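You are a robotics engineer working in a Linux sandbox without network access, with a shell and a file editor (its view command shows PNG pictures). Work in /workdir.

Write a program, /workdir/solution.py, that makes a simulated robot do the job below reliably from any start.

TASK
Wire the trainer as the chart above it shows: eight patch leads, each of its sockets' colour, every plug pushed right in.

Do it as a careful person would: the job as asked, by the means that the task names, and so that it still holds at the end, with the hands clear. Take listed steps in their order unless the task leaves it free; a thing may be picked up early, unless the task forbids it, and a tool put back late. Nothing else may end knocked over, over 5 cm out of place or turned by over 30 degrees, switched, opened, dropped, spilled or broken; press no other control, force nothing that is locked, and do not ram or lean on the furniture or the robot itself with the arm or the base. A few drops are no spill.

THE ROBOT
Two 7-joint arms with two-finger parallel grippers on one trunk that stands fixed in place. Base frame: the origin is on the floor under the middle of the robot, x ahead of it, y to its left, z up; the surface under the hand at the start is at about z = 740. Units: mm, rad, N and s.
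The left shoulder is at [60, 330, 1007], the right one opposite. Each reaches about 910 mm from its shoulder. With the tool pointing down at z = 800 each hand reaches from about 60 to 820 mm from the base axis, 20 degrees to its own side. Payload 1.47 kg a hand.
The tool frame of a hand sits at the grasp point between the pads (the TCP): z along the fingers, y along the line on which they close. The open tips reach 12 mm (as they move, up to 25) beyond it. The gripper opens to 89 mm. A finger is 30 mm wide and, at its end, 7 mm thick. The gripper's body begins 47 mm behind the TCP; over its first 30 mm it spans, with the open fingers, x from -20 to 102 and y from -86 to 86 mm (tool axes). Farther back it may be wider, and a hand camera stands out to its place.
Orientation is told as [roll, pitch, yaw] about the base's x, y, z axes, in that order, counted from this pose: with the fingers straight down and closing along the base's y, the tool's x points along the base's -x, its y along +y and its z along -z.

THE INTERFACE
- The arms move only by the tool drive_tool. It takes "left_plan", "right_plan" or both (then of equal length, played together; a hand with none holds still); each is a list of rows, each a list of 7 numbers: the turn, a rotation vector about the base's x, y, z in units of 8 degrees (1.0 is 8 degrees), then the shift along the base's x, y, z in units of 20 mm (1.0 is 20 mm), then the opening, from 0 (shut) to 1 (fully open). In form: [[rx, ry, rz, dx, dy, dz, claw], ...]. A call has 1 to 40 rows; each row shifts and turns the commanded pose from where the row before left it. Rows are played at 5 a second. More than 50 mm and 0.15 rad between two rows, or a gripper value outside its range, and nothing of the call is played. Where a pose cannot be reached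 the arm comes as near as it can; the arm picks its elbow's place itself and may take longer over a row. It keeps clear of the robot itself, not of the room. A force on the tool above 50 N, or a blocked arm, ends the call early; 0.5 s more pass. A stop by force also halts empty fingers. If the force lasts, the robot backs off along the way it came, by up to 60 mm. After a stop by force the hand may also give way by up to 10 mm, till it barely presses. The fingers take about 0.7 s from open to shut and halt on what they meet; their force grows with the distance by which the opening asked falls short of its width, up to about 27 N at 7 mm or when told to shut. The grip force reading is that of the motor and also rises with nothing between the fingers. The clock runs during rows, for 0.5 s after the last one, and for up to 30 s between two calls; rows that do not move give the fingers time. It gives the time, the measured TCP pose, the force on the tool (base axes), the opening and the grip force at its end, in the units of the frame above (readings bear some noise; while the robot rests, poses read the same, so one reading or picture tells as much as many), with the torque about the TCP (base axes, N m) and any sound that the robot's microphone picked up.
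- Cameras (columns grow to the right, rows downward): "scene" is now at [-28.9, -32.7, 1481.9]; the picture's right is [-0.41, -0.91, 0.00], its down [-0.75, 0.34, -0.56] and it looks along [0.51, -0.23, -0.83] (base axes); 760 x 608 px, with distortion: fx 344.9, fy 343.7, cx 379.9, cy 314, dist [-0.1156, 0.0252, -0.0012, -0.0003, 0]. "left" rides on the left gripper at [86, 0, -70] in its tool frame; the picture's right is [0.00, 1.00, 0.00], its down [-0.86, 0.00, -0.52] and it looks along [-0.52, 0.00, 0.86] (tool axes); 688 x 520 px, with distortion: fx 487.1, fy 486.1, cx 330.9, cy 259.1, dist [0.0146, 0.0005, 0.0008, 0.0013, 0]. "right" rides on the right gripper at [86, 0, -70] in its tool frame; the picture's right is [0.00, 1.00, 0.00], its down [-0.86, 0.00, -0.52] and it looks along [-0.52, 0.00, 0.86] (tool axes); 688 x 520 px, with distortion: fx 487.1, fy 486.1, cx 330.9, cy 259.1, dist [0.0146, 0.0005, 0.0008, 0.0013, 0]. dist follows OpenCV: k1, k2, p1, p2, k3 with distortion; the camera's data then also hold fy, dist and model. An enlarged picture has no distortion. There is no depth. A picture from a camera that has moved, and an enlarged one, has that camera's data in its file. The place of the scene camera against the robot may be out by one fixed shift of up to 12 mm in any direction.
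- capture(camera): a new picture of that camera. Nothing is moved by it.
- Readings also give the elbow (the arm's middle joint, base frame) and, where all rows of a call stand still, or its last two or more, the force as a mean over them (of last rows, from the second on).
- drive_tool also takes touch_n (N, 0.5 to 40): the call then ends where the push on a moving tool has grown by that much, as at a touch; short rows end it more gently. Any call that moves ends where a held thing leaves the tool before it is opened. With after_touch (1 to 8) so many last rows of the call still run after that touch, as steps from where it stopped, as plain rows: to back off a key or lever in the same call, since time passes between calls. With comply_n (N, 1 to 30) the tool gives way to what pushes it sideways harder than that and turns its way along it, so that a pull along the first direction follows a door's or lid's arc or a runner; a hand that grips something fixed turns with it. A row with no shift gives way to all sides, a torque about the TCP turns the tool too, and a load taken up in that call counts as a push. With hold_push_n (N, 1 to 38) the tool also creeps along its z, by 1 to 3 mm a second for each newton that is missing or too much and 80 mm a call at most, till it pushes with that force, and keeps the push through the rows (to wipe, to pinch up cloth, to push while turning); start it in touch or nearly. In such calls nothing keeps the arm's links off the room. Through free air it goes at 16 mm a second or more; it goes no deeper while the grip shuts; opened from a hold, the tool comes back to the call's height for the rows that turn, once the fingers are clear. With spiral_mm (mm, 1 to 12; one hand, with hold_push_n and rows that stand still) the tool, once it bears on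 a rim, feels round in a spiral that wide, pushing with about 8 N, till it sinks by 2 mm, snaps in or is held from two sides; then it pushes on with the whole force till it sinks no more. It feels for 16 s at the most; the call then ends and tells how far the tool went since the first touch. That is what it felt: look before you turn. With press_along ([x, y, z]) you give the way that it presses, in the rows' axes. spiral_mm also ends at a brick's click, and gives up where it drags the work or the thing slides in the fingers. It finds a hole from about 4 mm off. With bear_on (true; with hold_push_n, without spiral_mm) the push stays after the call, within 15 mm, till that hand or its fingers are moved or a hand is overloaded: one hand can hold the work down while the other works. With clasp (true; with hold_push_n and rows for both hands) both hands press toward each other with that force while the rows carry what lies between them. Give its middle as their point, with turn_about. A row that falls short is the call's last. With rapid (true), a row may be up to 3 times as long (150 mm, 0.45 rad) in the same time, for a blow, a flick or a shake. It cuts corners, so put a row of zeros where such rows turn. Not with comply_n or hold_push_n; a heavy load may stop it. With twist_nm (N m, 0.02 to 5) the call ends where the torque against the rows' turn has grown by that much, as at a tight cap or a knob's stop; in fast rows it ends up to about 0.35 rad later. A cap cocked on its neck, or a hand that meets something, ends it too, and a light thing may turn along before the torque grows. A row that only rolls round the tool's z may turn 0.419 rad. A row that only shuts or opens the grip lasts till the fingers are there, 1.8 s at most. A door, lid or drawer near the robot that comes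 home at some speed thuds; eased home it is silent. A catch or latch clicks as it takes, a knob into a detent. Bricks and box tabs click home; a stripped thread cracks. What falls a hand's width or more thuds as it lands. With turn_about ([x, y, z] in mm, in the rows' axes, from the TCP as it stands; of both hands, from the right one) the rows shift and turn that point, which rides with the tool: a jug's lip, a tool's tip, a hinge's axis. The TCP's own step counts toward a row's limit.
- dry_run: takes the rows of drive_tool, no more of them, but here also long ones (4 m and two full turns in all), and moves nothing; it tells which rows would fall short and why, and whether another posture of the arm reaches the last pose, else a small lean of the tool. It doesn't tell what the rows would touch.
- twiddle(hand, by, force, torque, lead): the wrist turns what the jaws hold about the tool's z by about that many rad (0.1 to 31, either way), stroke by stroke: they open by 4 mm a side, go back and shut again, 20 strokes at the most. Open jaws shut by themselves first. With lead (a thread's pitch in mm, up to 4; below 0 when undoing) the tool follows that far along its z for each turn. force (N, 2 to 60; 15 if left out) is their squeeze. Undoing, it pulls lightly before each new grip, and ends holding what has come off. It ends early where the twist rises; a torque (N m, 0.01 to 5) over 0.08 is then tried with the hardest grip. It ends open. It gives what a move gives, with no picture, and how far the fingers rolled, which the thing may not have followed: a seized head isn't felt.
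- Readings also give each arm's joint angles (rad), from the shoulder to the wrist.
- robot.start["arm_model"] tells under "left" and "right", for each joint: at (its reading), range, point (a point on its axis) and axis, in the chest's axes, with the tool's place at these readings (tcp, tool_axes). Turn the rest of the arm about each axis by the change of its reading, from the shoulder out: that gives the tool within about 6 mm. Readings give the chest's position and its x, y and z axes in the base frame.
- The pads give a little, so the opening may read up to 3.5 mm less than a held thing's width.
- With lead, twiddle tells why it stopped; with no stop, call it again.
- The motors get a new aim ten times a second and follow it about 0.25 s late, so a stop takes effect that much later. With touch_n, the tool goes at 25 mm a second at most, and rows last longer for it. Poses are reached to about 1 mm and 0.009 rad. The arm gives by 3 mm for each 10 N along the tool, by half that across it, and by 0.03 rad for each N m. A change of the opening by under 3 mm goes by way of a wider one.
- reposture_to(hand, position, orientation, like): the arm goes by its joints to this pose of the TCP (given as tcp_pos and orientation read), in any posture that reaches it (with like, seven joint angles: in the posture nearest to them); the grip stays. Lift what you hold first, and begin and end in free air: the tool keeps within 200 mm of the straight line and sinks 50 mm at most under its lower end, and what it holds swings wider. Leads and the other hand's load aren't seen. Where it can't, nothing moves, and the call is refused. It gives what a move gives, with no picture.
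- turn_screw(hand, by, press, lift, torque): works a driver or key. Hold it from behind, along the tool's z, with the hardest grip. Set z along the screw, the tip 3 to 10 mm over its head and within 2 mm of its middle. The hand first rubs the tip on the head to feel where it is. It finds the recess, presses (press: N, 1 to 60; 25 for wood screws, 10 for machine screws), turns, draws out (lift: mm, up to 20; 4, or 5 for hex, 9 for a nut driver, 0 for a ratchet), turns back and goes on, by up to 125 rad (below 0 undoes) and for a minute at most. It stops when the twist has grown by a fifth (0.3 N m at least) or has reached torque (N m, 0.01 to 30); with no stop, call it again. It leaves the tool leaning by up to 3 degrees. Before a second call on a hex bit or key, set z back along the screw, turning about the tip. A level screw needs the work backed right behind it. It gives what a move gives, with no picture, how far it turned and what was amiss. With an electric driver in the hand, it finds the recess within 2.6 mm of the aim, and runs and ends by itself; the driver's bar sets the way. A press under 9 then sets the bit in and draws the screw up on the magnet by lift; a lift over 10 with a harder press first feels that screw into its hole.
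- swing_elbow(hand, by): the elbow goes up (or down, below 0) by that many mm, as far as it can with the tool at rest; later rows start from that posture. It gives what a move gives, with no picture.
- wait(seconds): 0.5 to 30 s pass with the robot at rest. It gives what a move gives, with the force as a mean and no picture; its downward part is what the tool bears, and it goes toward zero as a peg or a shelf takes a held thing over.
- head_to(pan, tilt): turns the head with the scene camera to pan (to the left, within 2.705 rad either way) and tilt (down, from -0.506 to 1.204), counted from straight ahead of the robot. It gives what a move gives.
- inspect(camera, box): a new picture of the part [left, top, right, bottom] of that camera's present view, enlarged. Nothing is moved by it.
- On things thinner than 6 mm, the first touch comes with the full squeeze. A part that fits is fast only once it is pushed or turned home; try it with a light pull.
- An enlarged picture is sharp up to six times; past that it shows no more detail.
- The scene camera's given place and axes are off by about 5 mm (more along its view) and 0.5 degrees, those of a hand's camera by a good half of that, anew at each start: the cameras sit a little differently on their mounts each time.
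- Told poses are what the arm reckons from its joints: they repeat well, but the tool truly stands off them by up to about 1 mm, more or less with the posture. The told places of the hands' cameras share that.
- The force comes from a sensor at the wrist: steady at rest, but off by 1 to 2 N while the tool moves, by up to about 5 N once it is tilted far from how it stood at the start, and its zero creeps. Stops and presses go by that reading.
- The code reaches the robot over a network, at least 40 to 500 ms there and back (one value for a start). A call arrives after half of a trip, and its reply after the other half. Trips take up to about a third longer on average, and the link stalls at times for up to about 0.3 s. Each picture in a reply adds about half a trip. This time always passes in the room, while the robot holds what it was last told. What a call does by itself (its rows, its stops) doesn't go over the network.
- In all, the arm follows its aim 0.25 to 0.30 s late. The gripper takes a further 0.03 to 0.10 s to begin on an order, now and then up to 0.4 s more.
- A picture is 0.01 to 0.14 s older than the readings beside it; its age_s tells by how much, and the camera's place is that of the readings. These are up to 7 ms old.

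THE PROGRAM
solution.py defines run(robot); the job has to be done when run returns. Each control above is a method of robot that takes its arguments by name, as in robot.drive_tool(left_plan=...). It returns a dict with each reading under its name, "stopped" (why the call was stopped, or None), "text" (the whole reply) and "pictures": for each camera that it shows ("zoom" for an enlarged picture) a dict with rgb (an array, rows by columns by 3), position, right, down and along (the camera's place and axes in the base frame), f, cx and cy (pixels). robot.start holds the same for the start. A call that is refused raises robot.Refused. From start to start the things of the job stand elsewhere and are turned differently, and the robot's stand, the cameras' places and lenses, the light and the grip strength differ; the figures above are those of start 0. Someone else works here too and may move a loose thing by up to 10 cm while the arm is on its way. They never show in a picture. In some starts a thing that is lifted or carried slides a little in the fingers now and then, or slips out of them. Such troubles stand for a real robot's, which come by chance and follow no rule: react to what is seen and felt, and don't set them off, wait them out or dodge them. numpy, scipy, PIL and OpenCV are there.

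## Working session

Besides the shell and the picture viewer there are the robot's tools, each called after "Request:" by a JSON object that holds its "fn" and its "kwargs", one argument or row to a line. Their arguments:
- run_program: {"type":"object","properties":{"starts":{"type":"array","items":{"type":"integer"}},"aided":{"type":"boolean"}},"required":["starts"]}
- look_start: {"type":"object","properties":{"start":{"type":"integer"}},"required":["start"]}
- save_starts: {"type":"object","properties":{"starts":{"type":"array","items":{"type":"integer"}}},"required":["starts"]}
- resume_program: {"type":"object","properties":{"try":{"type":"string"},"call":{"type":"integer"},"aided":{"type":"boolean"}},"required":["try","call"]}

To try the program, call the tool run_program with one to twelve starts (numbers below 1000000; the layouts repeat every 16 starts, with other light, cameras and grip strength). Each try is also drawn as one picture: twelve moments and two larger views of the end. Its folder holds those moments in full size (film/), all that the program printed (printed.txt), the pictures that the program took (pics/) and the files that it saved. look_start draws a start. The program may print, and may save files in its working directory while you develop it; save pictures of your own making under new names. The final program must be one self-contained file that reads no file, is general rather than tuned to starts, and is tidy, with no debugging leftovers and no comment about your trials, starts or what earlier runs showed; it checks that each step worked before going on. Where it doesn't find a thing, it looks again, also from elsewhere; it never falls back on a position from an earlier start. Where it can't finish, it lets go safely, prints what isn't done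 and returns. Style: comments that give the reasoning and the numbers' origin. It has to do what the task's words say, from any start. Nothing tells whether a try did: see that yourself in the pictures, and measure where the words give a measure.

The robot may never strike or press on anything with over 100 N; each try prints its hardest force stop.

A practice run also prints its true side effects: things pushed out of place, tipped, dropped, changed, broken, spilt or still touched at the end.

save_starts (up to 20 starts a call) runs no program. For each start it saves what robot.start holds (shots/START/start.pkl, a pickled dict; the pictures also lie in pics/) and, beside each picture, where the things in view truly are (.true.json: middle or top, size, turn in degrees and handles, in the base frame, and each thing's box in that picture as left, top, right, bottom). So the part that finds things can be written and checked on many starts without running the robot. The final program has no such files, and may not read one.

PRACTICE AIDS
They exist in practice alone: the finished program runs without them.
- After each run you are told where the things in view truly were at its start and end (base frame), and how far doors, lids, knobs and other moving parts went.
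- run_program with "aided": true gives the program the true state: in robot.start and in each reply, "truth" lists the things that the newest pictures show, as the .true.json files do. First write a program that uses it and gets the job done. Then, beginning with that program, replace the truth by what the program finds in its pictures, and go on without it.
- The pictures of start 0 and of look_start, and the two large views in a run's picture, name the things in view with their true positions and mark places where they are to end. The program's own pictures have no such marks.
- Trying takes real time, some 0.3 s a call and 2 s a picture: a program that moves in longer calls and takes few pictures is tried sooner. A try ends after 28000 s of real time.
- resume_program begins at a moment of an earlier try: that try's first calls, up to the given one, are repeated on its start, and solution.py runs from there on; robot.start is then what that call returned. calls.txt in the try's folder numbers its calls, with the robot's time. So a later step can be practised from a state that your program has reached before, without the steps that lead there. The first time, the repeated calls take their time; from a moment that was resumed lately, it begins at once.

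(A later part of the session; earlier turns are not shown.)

View /workdir/tmp/a.png

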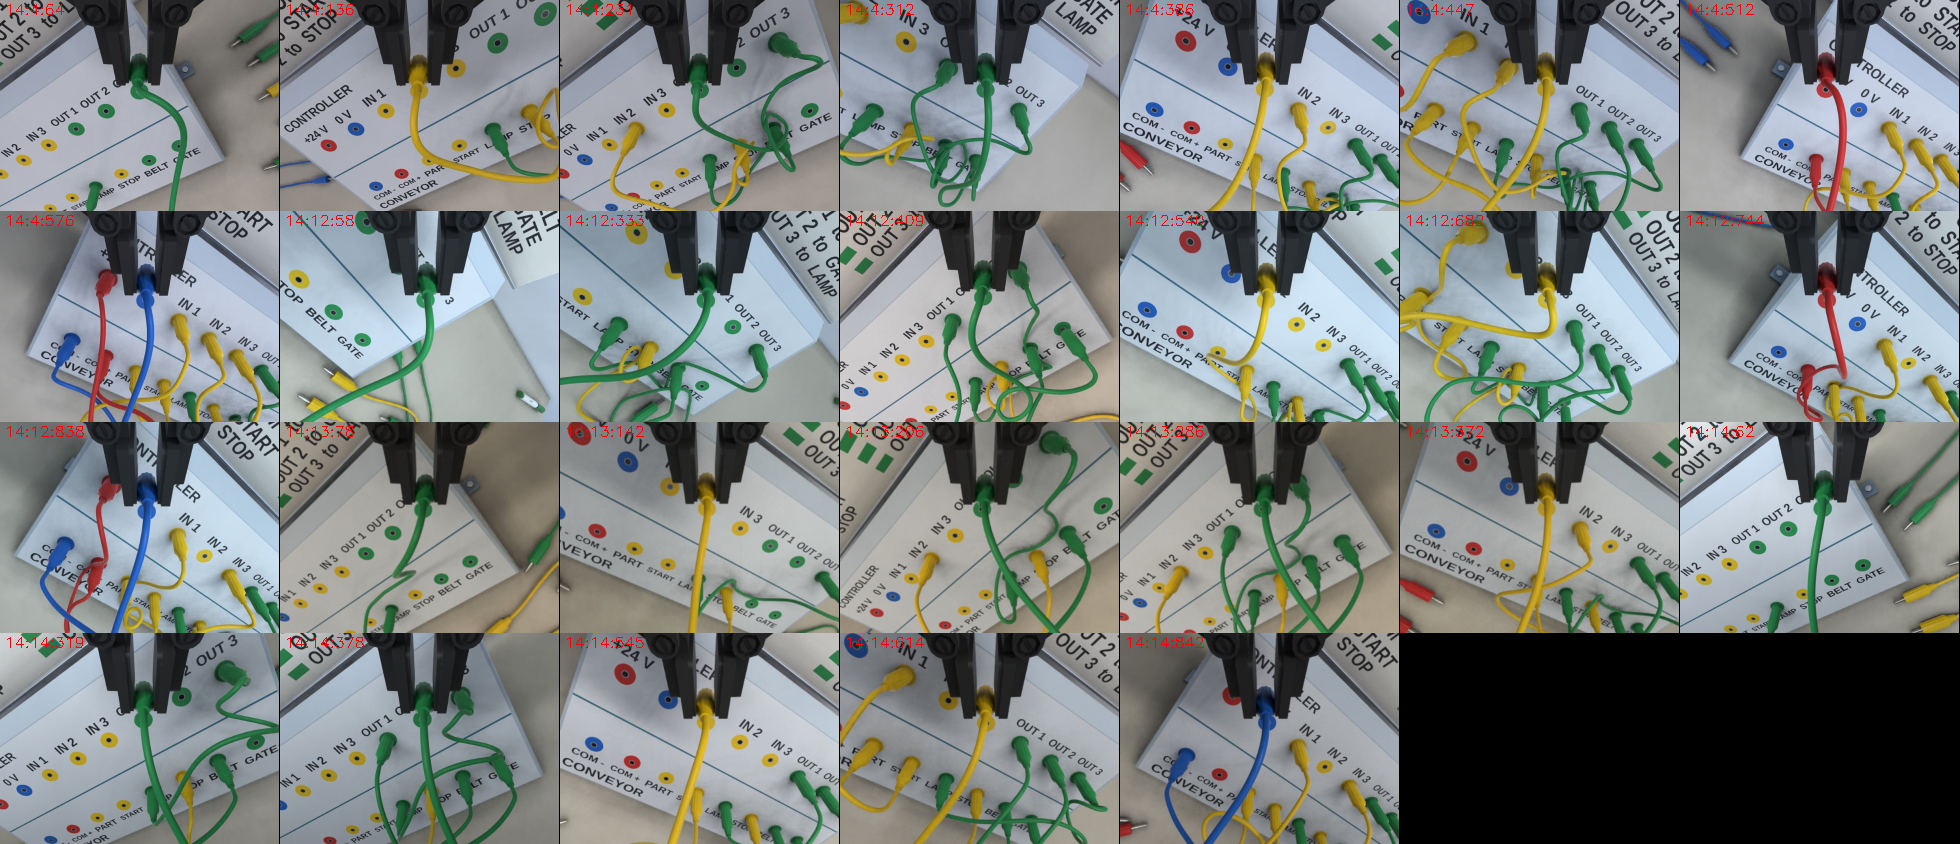

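```bash
cd /workdir; wc -l src/*.py; cat build.sh; cat src/10_geometry.py src/20_arm.py
```

```text
  114 src/10_geometry.py
  137 src/20_arm.py
  143 src/30_camera.py
  141 src/40_trainer.py
  171 src/45_plugs.py
  273 src/50_rig.py
  186 src/55_plans.py
  660 src/60_job.py
 1825 total
#!/bin/bash
# build.sh [extra files]: dev build with logging
cd /workdir; cat src/*.py dev/devlib.py "$@" > solution.py
import copy
import itertools
from collections import namedtuple

import numpy as np
import cv2
from scipy import ndimage
from scipy.optimize import least_squares
from scipy.spatial.transform import Rotation

UP = np.array([0.0, 0.0, 1.0])
TOOL_DOWN = np.diag([-1.0, 1.0, -1.0])   # tool axes (columns) at roll = pitch = yaw = 0
HANDS = ("left", "right")
OTHER, SIDE = {"left": "right", "right": "left"}, {"left": 1, "right": -1}
BENCH_Z = 740.0                          # from the task: where to begin seeking the trainer

# The trainer and its bench, measured from camera pictures (mm). The bench frame has its origin
# on the bench under the middle of the sloping face, x toward the wall, y to the left, z up.
PITCH, ROW_GAP, RING_R = 42.0, 84.0, 9.0
FACE_Z = 90.0                            # height of the face's middle
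FACE_N = np.array([-1.0, 0.0, 1.0]) / np.sqrt(2)     # the face slopes at 45 degrees
FACE_UP = np.array([1.0, 0.0, 1.0]) / np.sqrt(2)
BOX_FRONT, BOX_BACK, BOX_SIDE, BOX_TOP = -68.0, 120.0, 184.0, 159.0
BENCH_FRONT, BENCH_BACK, BENCH_SIDE = -255.0, 240.0, 728.0
# The chart is a board behind the trainer that leans back by 22 degrees.
CHART_FOOT, CHART_UP, CHART_SIDE = np.array([121.0, 0.0, 150.0]), np.array([0.375, 0.0, 0.927]), 210.0
# Sockets 0-7 are the upper row and 8-15 the lower one, each from left to right.
SOCKETS = np.array([FACE_Z * UP + row * ROW_GAP * FACE_UP + [0, (3.5 - i) * PITCH, 0]
                    for row in (0.5, -0.5) for i in range(8)])

# A plug, along its axis from the front face of its body (mm), measured from close pictures.
PIN_LEN, BODY_LEN, PLUG_LEN, BODY_R, TAIL_R = 16.0, 31.0, 42.0, 6.5, 2.8
CORD_LEN = 280.0

# The lower corner of a nearly shut finger pad on the camera's side, in the tool frame.
PAD_CORNER = np.array([15.0, 0.0, 25.0])
FULL_OPEN = 89.0


def unit(v):
    v = np.asarray(v, float)
    return v / np.linalg.norm(v, axis=-1, keepdims=True)


def turn(axis, degrees):
    return Rotation.from_rotvec(unit(axis) * np.radians(degrees)).as_matrix()


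def angle_between(Ra, Rb):
    return Rotation.from_matrix(Ra @ Rb.T).magnitude()


def hold_frame(pin, back, slant):
    """Tool axes that hold a plug pointing along `pin`, with the hand on the side `back` of it
    and `slant` degrees between pin and fingers. The camera is then behind the plug."""
    pin = unit(pin)
    back = unit(back - pin * (back @ pin))
    c, s = np.cos(np.radians(slant)), np.sin(np.radians(slant))
    z, x = c * pin - s * back, -s * pin - c * back
    return np.column_stack([x, np.cross(z, x), z])


def line_of_poses(a, b, step=15.0, step_rad=0.08):
    """Evenly spaced poses (position, axes) after a, up to and including b."""
    rv = Rotation.from_matrix(b[1] @ a[1].T).as_rotvec()
    n = max(1, int(np.ceil(max(np.linalg.norm(b[0] - a[0]) / step, np.linalg.norm(rv) / step_rad))))
    return [(a[0] + (b[0] - a[0]) * k / n, Rotation.from_rotvec(rv * k / n).as_matrix() @ a[1])
            for k in range(1, n + 1)]


def eased(path):
    """The poses of successive rows, each step spread over one second, and that twice. A hanging lead
    is a pendulum with a period of about a second, which such a move leaves at rest.
    The path may turn about one axis only."""
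    steps = np.array([[*(b[0] - a[0]), *Rotation.from_matrix(b[1] @ a[1].T).as_rotvec()] for a, b in zip(path, path[1:])])
    second = np.ones(5) / 5
    sums = np.cumsum([np.convolve(np.convolve(s, second), second) for s in steps.T], axis=1).T
    return path[:1] + [(path[0][0] + s[:3], Rotation.from_rotvec(s[3:]).as_matrix() @ path[0][1]) for s in sums]


class Bench:
    """Where the bench frame lies in the robot's base frame."""

    def __init__(self, origin, yaw):
        self.origin, self.yaw = np.array(origin, float), float(yaw)
        self.axes = turn(UP, np.degrees(yaw))

    def point(self, p):
        return self.origin + np.asarray(p, float) @ self.axes.T

    def way(self, d):
        return np.asarray(d, float) @ self.axes.T

    def local(self, p):
        return (np.asarray(p, float) - self.origin) @ self.axes

    @staticmethod
    def trainer_gap(q):
        """Distance of bench-frame points from the trainer's case (negative inside)."""
        over_face = (q - FACE_Z * UP) @ FACE_N
        profile = np.maximum.reduce([over_face, BOX_FRONT - q[..., 0], q[..., 0] - BOX_BACK,
                                     q[..., 2] - BOX_TOP])
        side = np.abs(q[..., 1]) - BOX_SIDE
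        return np.where((profile > 0) & (side > 0), np.hypot(profile, side), np.maximum(profile, side))

    def gap(self, p):
        """Distance of base-frame points from bench top, trainer, chart, back wall and left wall."""
        q = self.local(p)
        chart = np.hypot(np.maximum((q - CHART_FOOT) @ np.cross(CHART_UP, [0, 1, 0]), 0),
                         np.maximum(np.abs(q[..., 1]) - CHART_SIDE, 0))
        return np.minimum.reduce([q[..., 2], BENCH_BACK - 10 - q[..., 0], BENCH_SIDE - q[..., 1],
                                  self.trainer_gap(q), chart - 10])


class Arm:
    """Kinematics of one arm from robot.start["arm_model"], with spheres for its bulk.

    drive_tool solves the joints locally and stalls at a joint's end, so postures are chosen here."""

    # Spheres: (index of the joint that carries it, offset from that joint's point with all joints
    # at zero, radius). The radii are generous guesses from the scene camera's view of the arm.
    LINK_BALLS = [(1, (0, 0, 110), 68), (1, (0, 0, 200), 62), (3, (0, 0, 0), 100),
                  (3, (-77, 0, 95), 68), (3, (-77, 0, 180), 55), (3, (-77, 0, 260), 62),
                  (4, (0, 0, 0), 80), (5, (-76, 0, 0), 58), (5, (-76, 0, 60), 48)]
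    # Spheres in the tool frame: flange, body, cable box, knuckles, camera and its bracket, fingers.
    HAND_BALLS = [((0, 0, -140), 42), ((0, 22, -100), 38), ((0, -22, -100), 38),
                  ((0, 50, -125), 25), ((0, -50, -125), 25), ((0, 30, -55), 22), ((0, -30, -55), 22),
                  ((86, 0, -72), 22), ((60, 0, -105), 16), ((0, 0, -15), 20), ((0, 0, 10), 10)]

    def __init__(self, start, hand):
        model, chest = start["arm_model"][hand], np.array(start["chest position"], float)
        self.hand = hand
        self.limits = np.array(model["range"], float)
        # Beyond these the wrist folds into the forearm, and the forearm into the upper arm.
        self.limits[5, 1] = min(self.limits[5, 1], 2.45)
        self.limits[3, 1] = min(self.limits[3, 1], 3.0)
        self._set(np.array(model["point"]) + chest, unit(model["axis"]), np.array(model["tcp"]) + chest,
                  Rotation.from_matrix(np.array(model["tool_axes"]).T).as_matrix())
        tcp, axes, points, joint_axes, _ = self.chain(-np.array([model["at"]], float))
        self._set(points[0], joint_axes[0], tcp[0], axes[0])
        self.shoulder = self.points[0]
        self.radii = np.array([b[2] for b in self.LINK_BALLS] + [b[1] for b in self.HAND_BALLS], float)
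        self.rng = np.random.default_rng(1)

    def _set(self, points, axes, tcp, tool):
        self.points, self.axes, self.tcp, self.tool = points, axes, tcp, tool
        self.skew = [np.cross(np.eye(3), a) for a in axes]

    def chain(self, Q):
        """For postures Q (n x 7): TCP, tool axes, joint points, joint axes and link rotations."""
        R, t = np.broadcast_to(np.eye(3), (len(Q), 3, 3)), np.zeros((len(Q), 3))
        points, axes, links = [], [], []
        sin, cos = np.sin(Q), np.cos(Q)
        for i, K in enumerate(self.skew):
            p = R @ self.points[i] + t
            points.append(p)
            axes.append(R @ self.axes[i])
            R = R @ (np.eye(3) + sin[:, i, None, None] * K + (1 - cos[:, i, None, None]) * (K @ K))
            t = p - R @ self.points[i]
            links.append(R)
        return R @ self.tcp + t, R @ self.tool, np.stack(points, 1), np.stack(axes, 1), links

    def pose(self, q):
        tcp, axes = self.chain(np.array([q], float))[:2]
        return tcp[0], axes[0]

    def balls(self, Q):
        tcp, axes, points, _, links = self.chain(Q)
        return np.stack([points[:, j] + links[j] @ np.array(o, float) for j, o, _ in self.LINK_BALLS]
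                        + [tcp + axes @ np.array(o, float) for o, _ in self.HAND_BALLS], 1)

    @staticmethod
    def _jacobian(tcp, points, axes):
        # Lengths count in units of 300 mm, so that they weigh about as much as radians.
        return np.concatenate([np.cross(axes, tcp[:, None] - points) / 300, axes], 2).transpose(0, 2, 1)

    def solve(self, pose, Q, rounds=40):
        """Damped least squares from each posture of Q. Returns the postures and which arrived."""
        Q = np.array(Q, float)
        low, high = self.limits[:, 0] + 0.06, self.limits[:, 1] - 0.06
        for _ in range(rounds + 1):
            tcp, R, points, axes, _ = self.chain(Q)
            miss = np.hstack([(pose[0] - tcp) / 300,
                              Rotation.from_matrix(pose[1] @ R.transpose(0, 2, 1)).as_rotvec()])
            size = np.linalg.norm(miss, axis=1, keepdims=True)
            if size.max() < 5e-4:
                break
            J = self._jacobian(tcp, points, axes)
            # A joint near its end is moved less, and the spare freedom is used to lead it away.
            near = np.clip(1 - (high - Q) / 0.4, 0, 1) - np.clip(1 - (Q - low) / 0.4, 0, 1)
            away = -0.25 * near * np.abs(near) * np.minimum(1, 8 * size)
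            W = J * (1.02 - np.abs(near) ** 2)[:, None]
            want = miss * np.minimum(1, 0.5 / (size + 1e-9)) - (J @ away[..., None])[..., 0]
            dual = np.linalg.solve(W @ J.transpose(0, 2, 1) + 4e-4 * np.eye(6), want[..., None])
            step = away + (W.transpose(0, 2, 1) @ dual)[..., 0]
            Q = np.clip(Q + step / np.maximum(1, np.abs(step).max(1, keepdims=True) / 0.6), low, high)
        return Q, size[:, 0] < 2e-3

    def postures(self, pose, near=None, count=72):
        """A spread of postures that reach the pose."""
        if np.linalg.norm(pose[0] - 247 * pose[1][:, 2] - self.shoulder) > 725:
            return np.zeros((0, 7))     # the wrist, 247 mm behind the TCP, is out of reach
        seeds = self.rng.uniform([-2.6, -1.2, -2.6, 1.0, -3, -1.3, -3], [2.6, 1.2, 2.6, 2.5, 3, 1.9, 3], (count, 7))
        if near is not None:
            seeds[:count // 3] = near + self.rng.normal(size=(count // 3, 7)) * 0.45
            seeds[0] = near
        Q, ok = self.solve(pose, np.clip(seeds, *self.limits.T))
        return Q[ok]

    def follow(self, Q, poses):
        """Carry postures along a line of poses. Returns all steps (poses x n x 7) and which got through."""
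        steps, good = [], np.ones(len(Q), bool)
        for pose in poses:
            nxt, ok = self.solve(pose, Q, 8)
            good &= ok & (np.abs(nxt - Q).max(1) < 0.45)
            Q = nxt
            steps.append(Q)
        return np.array(steps), good

    def strain(self, Q):
        """A cost that grows near the ends of the joints and near singular postures."""
        tcp, _, points, axes, _ = self.chain(Q)
        weakest = np.linalg.svd(self._jacobian(tcp, points, axes), compute_uv=False)[:, -1]
        room = np.minimum(Q - self.limits[:, 0], self.limits[:, 1] - Q)
        return (6 * (np.clip(1 - room / 0.45, 0, 1) ** 2).sum(1)
                + 8 * np.clip(1 - weakest / 0.25, 0, 1) ** 2)

    def clearance(self, Q, bench, other=None):
        """Per posture: how far the links, and how far the hand, stay from the room and the robot."""
        B, r, n = self.balls(Q), self.radii, len(self.LINK_BALLS)
        gap = bench.gap(B) if bench is not None else B[..., 2] - 900
        # The mast of the head stands at x = -100; the arm's own column is under its shoulder.
        gap = np.minimum(gap, np.hypot(B[..., 0] + 100, B[..., 1]) - np.where(B[..., 2] > 1350, 130, 60))
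        column = B[:, 3:] - self.shoulder
        column[..., 2] = np.maximum(column[..., 2], 0)
        gap[:, 3:] = np.minimum(gap[:, 3:], np.linalg.norm(column, axis=2) - 85)
        upper = np.linalg.norm(B[:, 6:, None] - B[:, None, :3], axis=3) - r[:3]
        gap[:, 6:] = np.minimum(gap[:, 6:], upper.min(2))
        fore = np.linalg.norm(B[:, n:, None] - B[:, None, 3:6], axis=3) - r[3:6]
        gap[:, n:] = np.minimum(gap[:, n:], fore.min(2) + 10)
        if other is not None:
            gap = np.minimum(gap, (np.linalg.norm(B[:, :, None] - other[0], axis=3) - other[1]).min(2) - 15)
        gap -= r
        return gap[:, :n].min(1), gap[:, n:].min(1)

    def bulk(self, q):
        """Centres and radii of the whole arm at a posture, as an obstacle for the other one."""
        column = self.shoulder + np.outer([0, -120, -240], UP)
        return np.vstack([self.balls(np.array([q], float))[0], column]), np.r_[self.radii, 105, 70, 70]
```

```bash
cd /workdir; cat src/60_job.py
```

```text
# How a lead is handled on the way to its first socket: the arm's plan, the poses that lift the lead,
# carry it over and lay its free plug down, and that plug as it is to lie.
Laying = namedtuple("Laying", "cost plan lift over lay free")


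class Job:
    """Each lead is lifted by one plug, which goes into the lower socket; on the way there its other
    plug is laid in front of the trainer, from where it is taken to the upper socket. So one hand is
    enough for a lead, and the two take turns."""

    def __init__(self, robot):
        self.rig = Rig(robot)
        self.litter = Litter()
        self.colours, self.pairs = [None] * 16, None
        self.plugged = set()        # sockets that have their plug
        self.laid = {}              # socket: where its lead's free plug is expected
        self.failed = []            # plugs as they lay when a try to take them failed
        self.held = None            # the plug last gripped, in the tool's axes
        self.near = {}              # hand: the bench frame as its camera last saw it from close by

    @property
    def bench(self):
        return self.rig.bench

    # ---- finding the trainer and reading the chart ----

    def wide_views(self):
        """Pictures in which to seek the trainer, from more and more places."""
        rig = self.rig
        view = View(rig.robot.start["pictures"]["scene"])
        middle = [*view.size * 0.25, *view.size * 0.75]
        yield view
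        yield rig.zoom(middle)
        for hand in HANDS:
            yield rig.look(hand)
        for hand in HANDS:
            # The hands start high over the bench, and may be what hides it.
            rig.drive(hand, [shifted(rig.pose(hand), [-30, 130 * SIDE[hand], 20])])
            yield rig.look(hand)
        yield rig.zoom(middle)
        for tilt in (0.9, 0.6):
            for pan in (0.0, 0.45, -0.45, 0.9, -0.9):
                rig.call("head_to", pan=pan, tilt=tilt)
                yield rig.zoom(middle)

    def note_colours(self, view, bench):
        self.colours = [new or old for old, new in zip(self.colours, socket_colours(view, bench))]

    def find_bench(self):
        """Find the trainer roughly, then to a millimetre with a hand's camera."""
        rig = self.rig
        rough = next((b for b in (find_trainer(v, BENCH_Z) for v in self.wide_views()) if b), None)
        if rough is None:
            raise Setback("the trainer isn't in sight")
        rig.bench = Bench([*rough.origin[:2], BENCH_Z], rough.yaw)
        first = HANDS[int(rough.origin[1] < 0)]
        for (distance, aside), hand in itertools.product(((420, 30), (470, 70)), (first, OTHER[first])):
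            self.begin(hand)
            view = rig.look_at(hand, self.bench.point([-60, aside * SIDE[hand], 50]), distance, (30, 15, 45), 40)
            bench = view and find_trainer(view, BENCH_Z)
            if bench:
                self.note_colours(view, bench)
                rig.bench = refit_bench(bench, [(view, ring_pixels(view, bench, self.colours))])
                self.litter.note(view, self.bench, ())
                DEV_log("bench", self.bench.origin, np.degrees(self.bench.yaw))  # DEV
                return
        raise Setback("no hand's camera could make out the sockets")

    def scene_view(self, corners):
        """An enlarged picture of these bench-frame points, with the head turned to them."""
        rig, corners = self.rig, self.bench.point(corners)
        way = corners.mean(0) - View(rig.robot.start["pictures"]["scene"]).eye
        rig.call("head_to", pan=float(np.arctan2(way[1], way[0])),
                 tilt=float(min(1.2, np.arctan2(-way[2], np.hypot(*way[:2])))))
        view = View(rig.picture("scene"))
        uv = view.project(corners)
        return rig.zoom([*np.maximum(uv.min(0) - 8, 0), *np.minimum(uv.max(0) + 8, view.size)])

    def learn_chart(self):
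        for hand in HANDS:
            self.park(hand)
        corners = [(x, y, z) for x, z in ((BOX_FRONT, 20), (BENCH_BACK, 440)) for y in (-CHART_SIDE, CHART_SIDE)]
        for hand in (None,) + HANDS:
            if hand is None:
                view = self.scene_view(corners)
                # The scene camera's place is too uncertain to go by the bench frame of the hands.
                bench = find_trainer(view, BENCH_Z) or self.bench
            else:
                self.begin(hand)
                view = self.rig.look_at(hand, self.bench.point(CHART_FOOT + 90 * CHART_UP), 500, (60, 50, 70))
                bench = self.bench
            if view:
                self.note_colours(view, bench)
                self.pairs = read_chart(view, bench, self.colours)
                if self.pairs:
                    return
        raise Setback("the chart can't be read")

    # ---- taking turns ----

    def park(self, hand):
        """Put a hand high up at its own side, out of the other one's way and out of the picture."""
        if hand not in self.rig.parked and self.rig.reach(hand, [
                ((self.bench.point([x, y * SIDE[hand], 350]), TOOL_DOWN), (560 - y) / 80 + abs(x + 150) / 150)
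                for x in (-60, -150, -260) for y in (560, 490, 420)]):
            self.rig.parked.add(hand)

    def begin(self, hand):
        self.park(OTHER[hand])
        self.rig.parked.discard(hand)

    def at_work(self):
        """The hands, the one that is out first."""
        return sorted(HANDS, key=lambda h: h in self.rig.parked)

    def go(self, hand, poses, speed=150.0, **options):
        """Drive through the poses, and make sure that the tool got there."""
        rig = self.rig
        if not rig.drive(hand, poses, speed, **options):
            raise Setback("the %s hand was stopped: %s" % (hand, rig.now["stopped"]))
        position, axes = rig.pose(hand)
        if np.linalg.norm(position - poses[-1][0]) > 6 or angle_between(axes, poses[-1][1]) > 0.06:
            raise Setback("the %s hand fell short of its pose" % hand)

    def holding(self, hand):
        """A plug's 13 mm read as about 12 between the pads."""
        return self.rig.claw[hand] == 0 and self.rig.width(hand) > 9

    def check_hold(self, hand):
        if not self.holding(hand):
            raise Setback("the %s plug slipped out of the fingers" % self.held.colour)

    # ---- plugs on the bench ----

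    def survey(self, hand, spot, distance=440, **options):
        """Look at a part of the bench. Returns the picture and the plugs that lie there."""
        view = self.rig.look_at(hand, self.bench.point([*spot, 0]), distance, **options)
        found = self.litter.note(view, self.bench, self.plugged) if view else []
        DEV_log("survey", np.round(spot), " ".join("%s(%d,%d) %.2f c%d" % (p.colour[0], *self.bench.local(p.face)[:2], p.outline, p.crowding) for p in found))  # DEV
        return view, found

    def plan_taking(self, hand, plug, onward=lambda grasp: [], **style):
        """A plan from over a lying plug, round it, and on through the poses onward(grasp)."""
        grasp = grasp_pose(plug, self.bench, **style)
        return self.rig.plan(hand, [hover_pose(grasp), grasp, *onward(grasp)])

    def failures(self, plug):
        return sum(np.linalg.norm(p.at(15) - plug.at(15)) < 8 and p.pin @ plug.pin > 0.9 for p in self.failed)

    def look_closely(self, hand, plug):
        """A lying plug as seen from just over it. A step to the side uncovers it if its cord is in the way."""
        rig, hover, sightings = self.rig, self.rig.aim[hand], []
        for aside in (0, 14, -14):
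            if aside:
                self.go(hand, [shifted(hover, aside * hover[1][:, 1] + 10 * UP)], 80)
            view = rig.look(hand)
            for seen in self.litter.note(view, self.bench, self.plugged):
                if seen.colour == plug.colour and np.linalg.norm(seen.at(15) - plug.at(15)) < 18 and seen.pin @ plug.pin > 0.9:
                    sightings.append(seen)
                    DEV_log("close look", seen.face - plug.face, seen.outline, "crowding", round(seen.crowding))  # DEV
            if any(p.outline > 0.6 and p.crowding < CROWDED for p in sightings):
                break
        if not sightings:
            raise Setback("the %s plug isn't where it was" % plug.colour)
        best = max(sightings, key=lambda p: p.outline)
        best.crowding = min(p.crowding for p in sightings)
        return best

    def take(self, plug, plan, crowd_limit, **style):
        """Pick up a lying plug."""
        rig, hand = self.rig, plan.hand
        self.begin(hand)
        self.failed.append(plug)
        opening = OPEN + 0.6 * abs(style.get("twist", 0))
        if abs(rig.width(hand) - opening) > 3:
            rig.grip(hand, opening)
        if not rig.travel(hand, plan.first, plan.costs):
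            raise Setback("no way to the %s plug" % plug.colour)
        plug = self.look_closely(hand, plug)
        if plug.crowding > crowd_limit:
            raise Setback("another lead lies against the %s plug" % plug.colour)
        grasp = grasp_pose(plug, self.bench, **style)
        # The last stretch, a little more than the height of two plugs, is felt for.
        self.go(hand, [shifted(grasp, 28 * UP)], 110)
        touched = not rig.drive(hand, [shifted(grasp, 8 * UP)], 25, touch_n=4.0) or not rig.drive(hand, [shifted(grasp, -5 * UP)], 15, touch_n=2.0)
        DEV_log("touch", touched, rig.pose(hand)[0] - grasp[0])  # DEV
        if rig.pose(hand)[0][2] - grasp[0][2] > 5.5:
            raise Setback("the fingers came down on something")
        rig.grip(hand, 0)
        if not self.holding(hand) or rig.width(hand) > 14.5:
            rig.grip(hand, opening)
            raise Setback("the fingers didn't close on the %s plug alone" % plug.colour)
        self.failed.pop()
        self.held = usual_hold(plug.colour, style.get("slant", SLANT))

    def places(self, hand, colour, spots, pin):
        """Ways to lay a plug that now points along `pin` at one of the spots (x, y, cost), best first:
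        little turned, clear of other leads, and pointing away from the hand's own side."""
        room, found = self.litter.room(), []
        inward = self.bench.way([0, -SIDE[hand], 0])
        for (x, y, cost), swing in itertools.product(spots, (0, -20, 20, -45, 45, -90, 90, 135, -135, 180)):
            place = Plug(colour, self.bench.point([x, y, BODY_R]), turn(UP, swing) @ (pin * [1, 1, 0]))
            clear = room[self.litter.index(self.bench, place.at(np.arange(-10, 50, 10)))].min()
            if self.bench.local(place.at(PLUG_LEN))[0] > BENCH_FRONT + 40:
                found.append((cost + abs(swing) / 60 + max(0, 40 - clear) / 5 + 2 * (1 - inward @ place.pin), place))
        return [place for _, place in sorted(found, key=lambda p: p[0])]

    def spots_near(self, hand, point, least):
        """Spots at a hand's side of the trainer, at least so far from a point; the nearest cost least."""
        here = self.bench.local(point)
        spots = [(x, y * SIDE[hand]) for x in range(-190, -60, 30) for y in range(40, 400, 30) if x < -125 or y > 230]
        return [(x, y, np.hypot(x - here[0], y - here[1]) / 120) for x, y in spots
                if np.hypot(x - here[0], y - here[1]) >= least]

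    def spots_below(self, socket):
        """Spots in front of the trainer that a lead in this socket reaches with slack."""
        return [(x, SOCKETS[socket, 1] + y, abs(x + 170) / 40 + abs(abs(y) - 130) / 100)
                for x in (-150, -170, -190) for y in range(-180, 181, 30)]

    def put_down(self, hand, grasp):
        """Lower the held plug from just over this pose, let it go and back off."""
        rig = self.rig
        rig.drive(hand, [shifted(grasp, -3 * UP)], 20, touch_n=2.0)
        rig.grip(hand, OPEN)
        self.go(hand, [shifted(rig.aim[hand], 16 * UP), hover_pose(grasp)], 120)

    def move_plug(self, hand, plug, spots, usable):
        """Take a plug by any grip that reaches it, and lay it at the best of the spots at which
        usable(plug) holds. Returns it as it was laid, or None if there is no way."""
        styles = sorted((abs(slant - 70) / 30 + abs(twist) / 12 + (slant > 90), slant, twist)
                        for slant in (60, 75, 90, 105, 120) for twist in (0, -15, 15, -30, 30))
        styles = list(itertools.islice((dict(slant=s, twist=t) for _, s, t in styles
                                        if self.plan_taking(hand, plug, slant=s, twist=t).cost < 7), 4))
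        places = filter(usable, self.places(hand, plug.colour, spots, plug.pin)[:24]) if styles else ()
        for place, style in ((p, s) for p in itertools.islice(places, 4) for s in styles):
            # Closing fingers turn the plug square to themselves, so the twist isn't put down with it.
            target = grasp_pose(place, self.bench, style["slant"])

            def onward(grasp):
                return [shifted(grasp, 60 * UP), shifted(target, 60 * UP), shifted(target, 16 * UP)]

            plan = self.plan_taking(hand, plug, onward, **style)
            if plan.cost < 7:
                DEV_log("move plug", plug.colour, self.bench.local(plug.face), "to", self.bench.local(place.face), place.pin, style, plan.cost)  # DEV
                self.take(plug, plan, np.inf, **style)
                self.go(hand, onward(self.rig.aim[hand]), 120)
                self.put_down(hand, target)
                return place
        return None

    def set_aside(self, hand, socket):
        """Lay the held plug on the bench, under a socket. Returns it as it was laid."""
        rig, bench = self.rig, self.bench
        pose = rig.pose(hand)
        x, _, z = bench.local(pose[0])
        clear = [shifted(pose, bench.way(30 * FACE_N)),
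                 shifted(pose, bench.way([min(-20, -150 - x), 0, max(20, 190 - z)]))]
        pin = pose[1] @ self.held.pin
        for place in self.places(hand, self.held.colour, self.spots_below(socket), pin + 2 * pose[1][:, 2])[:60]:
            target = grasp_pose(place, bench)
            poses = clear + [shifted(target, 70 * UP), shifted(target, 22 * UP)]
            if rig.can_drive(hand, poses):
                self.go(hand, poses, 100)
                self.put_down(hand, target)
                return place
        # The hand can't be turned to lay it flat: it lets go as low as it gets.
        rig.drive(hand, clear, 100)
        rig.drive(hand, [shifted(clear[-1], -bench.local(clear[-1][0])[2] * UP)], 25, touch_n=3.0)
        rig.grip(hand, OPEN)
        return Plug(self.held.colour, rig.pose(hand)[0], pin)

    # ---- sockets ----

    def way_in(self, socket, hand):
        """The best way for a hand into a socket, between the plugs already there, or None."""
        held, liked = usual_hold(None), (35 if socket < 8 else 80)
        options = []
        for azimuth in (90, 80, 70, 55, 47, 40, 33, 25, 15, 0, -20, -38, -75):
            way = WayIn(self.bench, hand, socket, azimuth * SIDE[hand])
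            room = way.room(self.plugged - {socket})
            if room > (2.5 if socket < 8 else -1):
< truncated lines 282-393 >
...ard * far, BODY_R])
            plug = Plug(colour, bench.point(tail + PLUG_LEN * pin), bench.way(pin))
            body, dragged = (litter.index(bench, plug.at(np.arange(a, b, 8))) for a, b in ((-16, 70), (-PIN_LEN - DRAG, -16)))
            hand_room = np.linalg.norm(tail + np.outer([0, -50, -100], pin)[:, None] + 60 * UP - loops, axis=2).min(initial=200)
            cost = (max(0, 42 - room[body].min()) / 5 + max(0, 20 - room[dragged].min()) / 12
                    + max(0, 60 - same[body].min()) / 30 + max(0, 110 - hand_room) / 30
                    + abs(far - 140) / 40 + abs(x + 170) / 50
                    + max(0, BENCH_FRONT + 60 - (tail + (58 + DRAG) * pin)[0]) / 15)
            options.setdefault((toward, far, x < -165), []).append((cost, plug))
        # Of lanes that are much the same to the arm, only the best is kept.
        return sorted((min(alike, key=lambda o: o[0]) for alike in options.values()), key=lambda o: o[0])

    def plan_laying(self, plan, lift, way, seconds, colour, litter):
        """Carry on a plan that ends with the lead hanging from the hand: lay its free plug where it
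        can be taken to the second socket, and go into the first. Returns the best Laying, or None."""
        bench, best = self.bench, None
        x, y, _ = bench.local(plan.pose[0])
        # The hanging plug is lower than the trainer, so it goes round the corner.
        round_corner = [shifted(plan.pose, bench.way([-150 - x, 0, 0]))] if x > -110 else []
        plan = self.rig.extend(plan, round_corner)
        for cost, free in self.lanes(way.socket, colour, litter):
            if best and cost > best.cost - 0.5 or plan.cost == np.inf:
                break
            cost += min(8, *(self.plan_carrying(free, second, way.socket).cost + (second.hand != way.hand) for second in seconds)) / 3
            for heading in (90, 45, 0, 135):
                pin = bench.way(turn(UP, -SIDE[way.hand] * heading)[:, 0])
                lay = laying_poses(bench, free, pin) + [hanging_pose(bench, way.ready(free), pin, READY)]
                whole = self.rig.link(self.rig.extend(plan, lay), way.plan, free.at(PLUG_LEN))
                if whole.cost < 9 and (best is None or cost + whole.cost / 2 < best.cost):
                    best = Laying(cost + whole.cost / 2, whole, lift, round_corner + lay[:1], lay[1:], free)
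                if whole.cost < 1.5:
                    break
        return best

    def plan_lead(self, plug, way, seconds):
        """The Laying for the lead of a lying plug, or None."""
        bench = self.bench
        # Lifted from straight above, the other plug leaves the bench without a swing. Where the
        # reach is too short for that, the hand keeps nearer to the robot.
        mate = (self.litter.joined(bench, plug)[1] + [plug])[0]
        for inward in (0, 70, 140):
            below = mate.face - bench.way([inward, 0, 0])
            lift = [shifted(grasp_pose(plug, bench), 50 * UP)] + [
                hanging_pose(bench, below, plug.pin, HANG + h) for h in (-80, 30)]
            plan = self.plan_taking(way.hand, plug, lambda grasp: lift)
            if plan.cost < 6:
                return self.plan_laying(plan, lift, way, seconds, plug.colour, self.litter.without(bench, plug))
        return None

    def lay_and_insert(self, laying, way):
        """With a plug in the hand: lift its lead, lay the other plug down and put this one in."""
        hand = way.hand
        self.go(hand, laying.lift, 140, gently=True)
        self.go(hand, laying.over, 150, gently=True)
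        self.laid[way.socket] = laying.free
        self.go(hand, laying.lay, 110)
        self.rig.swivel(way.plan, laying.free.at(PLUG_LEN))
        self.insert(way)

    def loose_plugs(self, hand, colour, socket):
        """The plugs of a colour that belong to no plugged lead, in one part of the bench after another."""
        side = SIDE[hand]
        spots = [(-40, 290 * side), (60, 330 * side), (-150, 330 * side), (-130, 0), (-60, 520 * side), (-110, -230 * side)]
        if socket in self.laid:         # a lead was on its way there
            spots.insert(0, (-130, SOCKETS[socket, 1]))
        for spot in spots:
            self.begin(hand)
            found = [p for p in self.survey(hand, spot)[1] if p.colour == colour and p.outline > 0.62 and not any(
                np.linalg.norm(p.face - free.face) < 30 for s, free in self.laid.items() if s in self.plugged)]
            if found:
                yield found

    def first_end(self, lower, upper):
        colour = self.colours[lower]
        way = self.ways_in(lower, HANDS[int(SOCKETS[lower, 1] < 0)])[0]
        seconds = self.ways_in(upper, way.hand)

        def trouble(plug):
            # A lead whose plugs are both free lies on top. Those near the sockets go first,
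            # as that clears the strip where free plugs are laid.
            x, y = self.bench.local(plug.face)[:2]
            return (min(plug.crowding, 100) / 10 + 6 * (1 - plug.outline) + 4 * self.failures(plug)
                    + sum(min(p.crowding, 60) / 25 for p in self.litter.joined(self.bench, plug)[1][:1])
                    + abs(y) / 200 + max(0, x + 100) / 100)

        for found in self.loose_plugs(way.hand, colour, lower):
            best = (np.inf, None, None)
            for plug in sorted(found, key=trouble):
                if plug.crowding <= CROWDED and self.failures(plug) < 2 and trouble(plug) < best[0] - 1:
                    laying = self.plan_lead(plug, way, seconds)
                    if laying and trouble(plug) + laying.cost / 2 < best[0]:
                        best = (trouble(plug) + laying.cost / 2, plug, laying)
            _, plug, laying = best
            if laying:
                DEV_log("lay", self.bench.local(plug.face), round(laying.cost, 1), self.bench.local(laying.free.face), laying.free.pin)  # DEV
                self.take(plug, laying.plan, 1.5 * CROWDED)
                self.litter = self.litter.without(self.bench, plug)
                self.lay_and_insert(laying, way)
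                return
            if self.bring_out(sorted(found, key=trouble), way, seconds):
                raise Setback("a lead had to be moved first")
        raise Setback("no %s lead could be taken" % colour)

    def bring_out(self, plugs, way, seconds):
        """None of these plugs can be taken as it lies: move one, or the lead that lies on it."""
        def moved(plug, least):
            return self.failures(plug) < 3 and any(self.move_plug(
                hand, plug, self.spots_near(hand, plug.face, least), lambda place: plug not in plugs or self.plan_lead(place, way, seconds))
                for hand in self.at_work())

        if any(plug.crowding <= CROWDED and moved(plug, 80) for plug in plugs):
            return True
        near = self.litter.index(self.bench, np.array([
            p.at(np.arange(10, 40, 3))[:, None] + np.arange(-20, 21, 3)[:, None] * np.cross(UP, p.pin) for p in plugs]))
        for other in sorted(self.litter.plugs, key=lambda p: p.crowding):
            if other.crowding <= CROWDED and other not in plugs and self.litter.joined(self.bench, other)[0][near].any() \
                    and moved(other, 170):
                return True
        return any(plug.crowding > CROWDED and moved(plug, 80) for plug in plugs)

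    # ---- a lead's second end ----

    def free_plug(self, anchor):
        """The loose end of the lead that is in a socket, or None. Other plugs of its colour may lie
        near it: it is the one that wasn't there before, and to which the colour runs on from the socket."""
        expected, before = self.laid[anchor], list(self.litter.plugs)
        seated = Plug(expected.colour, self.bench.point(SOCKETS[anchor]), self.bench.way(-FACE_N))
        middle = self.bench.local((seated.at(PLUG_LEN) + 2 * expected.face) / 3)[:2]
        for spot, distance, tilts in ((middle, 350, (10, 25)), (middle, 440, (30, 15)), ((-110, SOCKETS[anchor, 1]), 470, (10, 25))):
            view, found = self.survey(self.at_work()[0], spot, distance, tilts=tilts)
            found = [p for p in found if p.colour == seated.colour and p.outline > 0.5
                     and np.linalg.norm(p.at(PLUG_LEN) - seated.at(PLUG_LEN)) < CORD_LEN + 10]
            signs = [tied + all(np.linalg.norm(p.face - q.face) > 12 or p.pin @ q.pin < 0.9
                                for q in before if q.colour == p.colour)
                     for p, tied in zip(found, tied_to(view, seated, found))]
            DEV_log("free plug signs", signs)  # DEV
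            if any(signs):
                return min((p for p, n in zip(found, signs) if n == max(signs)),
                           key=lambda p: np.linalg.norm(p.face - expected.face) + 100 * (1 - p.outline))
        return None

    def tail(self, socket):
        return self.bench.point(SOCKETS[socket] + PLUG_LEN * FACE_N)

    def carrying_poses(self, plug, way):
        return [shifted(grasp_pose(plug, self.bench), 40 * UP), hanging_pose(self.bench, way.ready(plug), plug.pin, READY)]

    def plan_carrying(self, plug, way, anchor):
        """A plan for taking the free plug of the lead in socket `anchor` to another socket."""
        plan = self.plan_taking(way.hand, plug, lambda grasp: self.carrying_poses(plug, way))
        return self.rig.link(plan, way.plan, self.tail(anchor))

    def lay_again(self, anchor, seconds):
        """The free plug can't be taken: pull the other one out, lift the lead and lay it anew."""
        rig, bench, held = self.rig, self.bench, usual_hold(self.colours[anchor])
        litter = self.litter.without(bench, self.laid[anchor])
        for way, heading in itertools.product(self.ways_in(anchor, HANDS[int(SOCKETS[anchor, 1] < 0)]), (90, 45, 0)):
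            standoff, seated, seen, clear = way.in_and_out(held)
            level, top = (hanging_pose(bench, way.ready(self.laid[anchor]), bench.way(turn(UP, -SIDE[way.hand] * heading)[:, 0]), height)
                          for height in (READY, HANG + 30))
            laying = self.plan_laying(rig.plan(way.hand, [level, top]), [top], way, seconds, held.colour, litter)
            if laying:
                plan = rig.link(rig.plan(way.hand, [clear, seen, seated, standoff, way.entry()], keep=30), laying.plan, level[0])
                if plan.cost < 9:
                    DEV_log("lay again", round(laying.cost, 1), self.bench.local(laying.free.face), laying.free.pin)  # DEV
                    self.unplug(way, plan)
                    self.litter = litter
                    self.go(way.hand, [standoff, way.entry()], 100)
                    rig.swivel(laying.plan, level[0])
                    self.lay_and_insert(laying, way)
                    return
        raise Setback("the lead in socket %d can't be laid again" % anchor)

    def grip_seated(self, way, plan):
        """Take hold of the plug that is in a socket."""
        rig, hand = self.rig, way.hand
        self.begin(hand)
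        self.held = usual_hold(self.colours[way.socket])
        way.hole = self.near.get(hand, self.bench).point(SOCKETS[way.socket])
        seated = way.pose(self.held, -PIN_LEN)
        rig.grip(hand, RELEASE + 3)
        if not rig.travel(hand, plan.first, plan.costs):
            raise Setback("no way to socket %d" % way.socket)
        self.go(hand, way.way_out(seated)[:1], 100)
        self.go(hand, [seated], 25, touch_n=6.0)
        rig.grip(hand, 0)
        if not self.holding(hand):
            rig.grip(hand, RELEASE)
            self.plugged.discard(way.socket)
            raise Setback("there is no plug in socket %d" % way.socket)

    def unplug(self, way, plan):
        self.grip_seated(way, plan)
        self.go(way.hand, [way.pose(self.held, 12)], 20)
        self.check_hold(way.hand)
        self.plugged.discard(way.socket)

    def second_end(self, anchor, socket):
        plug = self.free_plug(anchor)
        options = self.ways_in(socket, self.at_work()[0])
        if plug:
            DEV_log("free plug", self.bench.local(plug.face), plug.pin, "planned", self.bench.local(self.laid[anchor].face), self.laid[anchor].pin)  # DEV
            self.laid[anchor] = plug
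        if plug and plug.crowding < 2.5 * CROWDED and self.failures(plug) < 2:
            try:
                for way in options:
                    plan = self.plan_carrying(plug, way, anchor)
                    if plan.cost < 9:
                        self.take(plug, plan, 2 * CROWDED)
                        self.go(way.hand, self.carrying_poses(plug, way), 140)
                        self.rig.swivel(way.plan, self.tail(anchor))
                        self.insert(way)
                        return
                for way, hand in itertools.product(options, self.at_work()):
                    place = self.move_plug(hand, plug, self.spots_below(anchor), lambda p: self.plan_carrying(p, way, anchor).cost < 6)
                    if place:
                        self.laid[anchor] = place
                        raise Setback("the free plug had to be turned first")
            finally:
                self.litter = self.litter.without(self.bench, plug)
        self.lay_again(anchor, options)

    # ---- the whole job ----

    def get_clear(self, lower):
        """After a setback: put down what is held, and take the fingers out of the leads."""
        rig = self.rig
        for hand in set(HANDS) - rig.parked:
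            if self.holding(hand):
                self.laid[lower] = self.set_aside(hand, lower)
            pose = rig.pose(hand)
            if self.bench.gap(pose[0]) < 70:
                rig.drive(hand, [shifted(pose, -50 * pose[1][:, 2] + 10 * UP), shifted(pose, -60 * pose[1][:, 2] + 60 * UP)], 80)

    def wire(self, upper, lower):
        for _ in range(10):
            try:
                if lower not in self.plugged:
                    self.first_end(lower, upper)
                elif upper not in self.plugged:
                    self.second_end(lower, upper)
                else:
                    break
            except Setback as setback:
                DEV_log("SETBACK", setback)  # DEV
                self.get_clear(lower)
        if {upper, lower} <= self.plugged:
            del self.laid[lower]
            self.rig.loops.append(self.bench.point((SOCKETS[upper] + SOCKETS[lower]) / 2 + [-85, 0, 25]))

    def run(self):
        self.find_bench()
        self.learn_chart()
        self.begin("left")
        self.survey("left", (-80, 230))
        # Each hand fills its half of the lower row from the middle outward, so that it always
        # comes in over empty sockets.
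        for upper, lower in sorted(self.pairs, key=lambda p: (SOCKETS[p[1], 1] > 0, abs(SOCKETS[p[1], 1]))):
            DEV_log("=== lead", upper, lower)  # DEV
            self.wire(upper, lower)
            DEV_shot(self)  # DEV
        for hand in HANDS:
            self.park(hand)
        DEV_shot(self)  # DEV


def run(robot):
    Job(robot).run()
```

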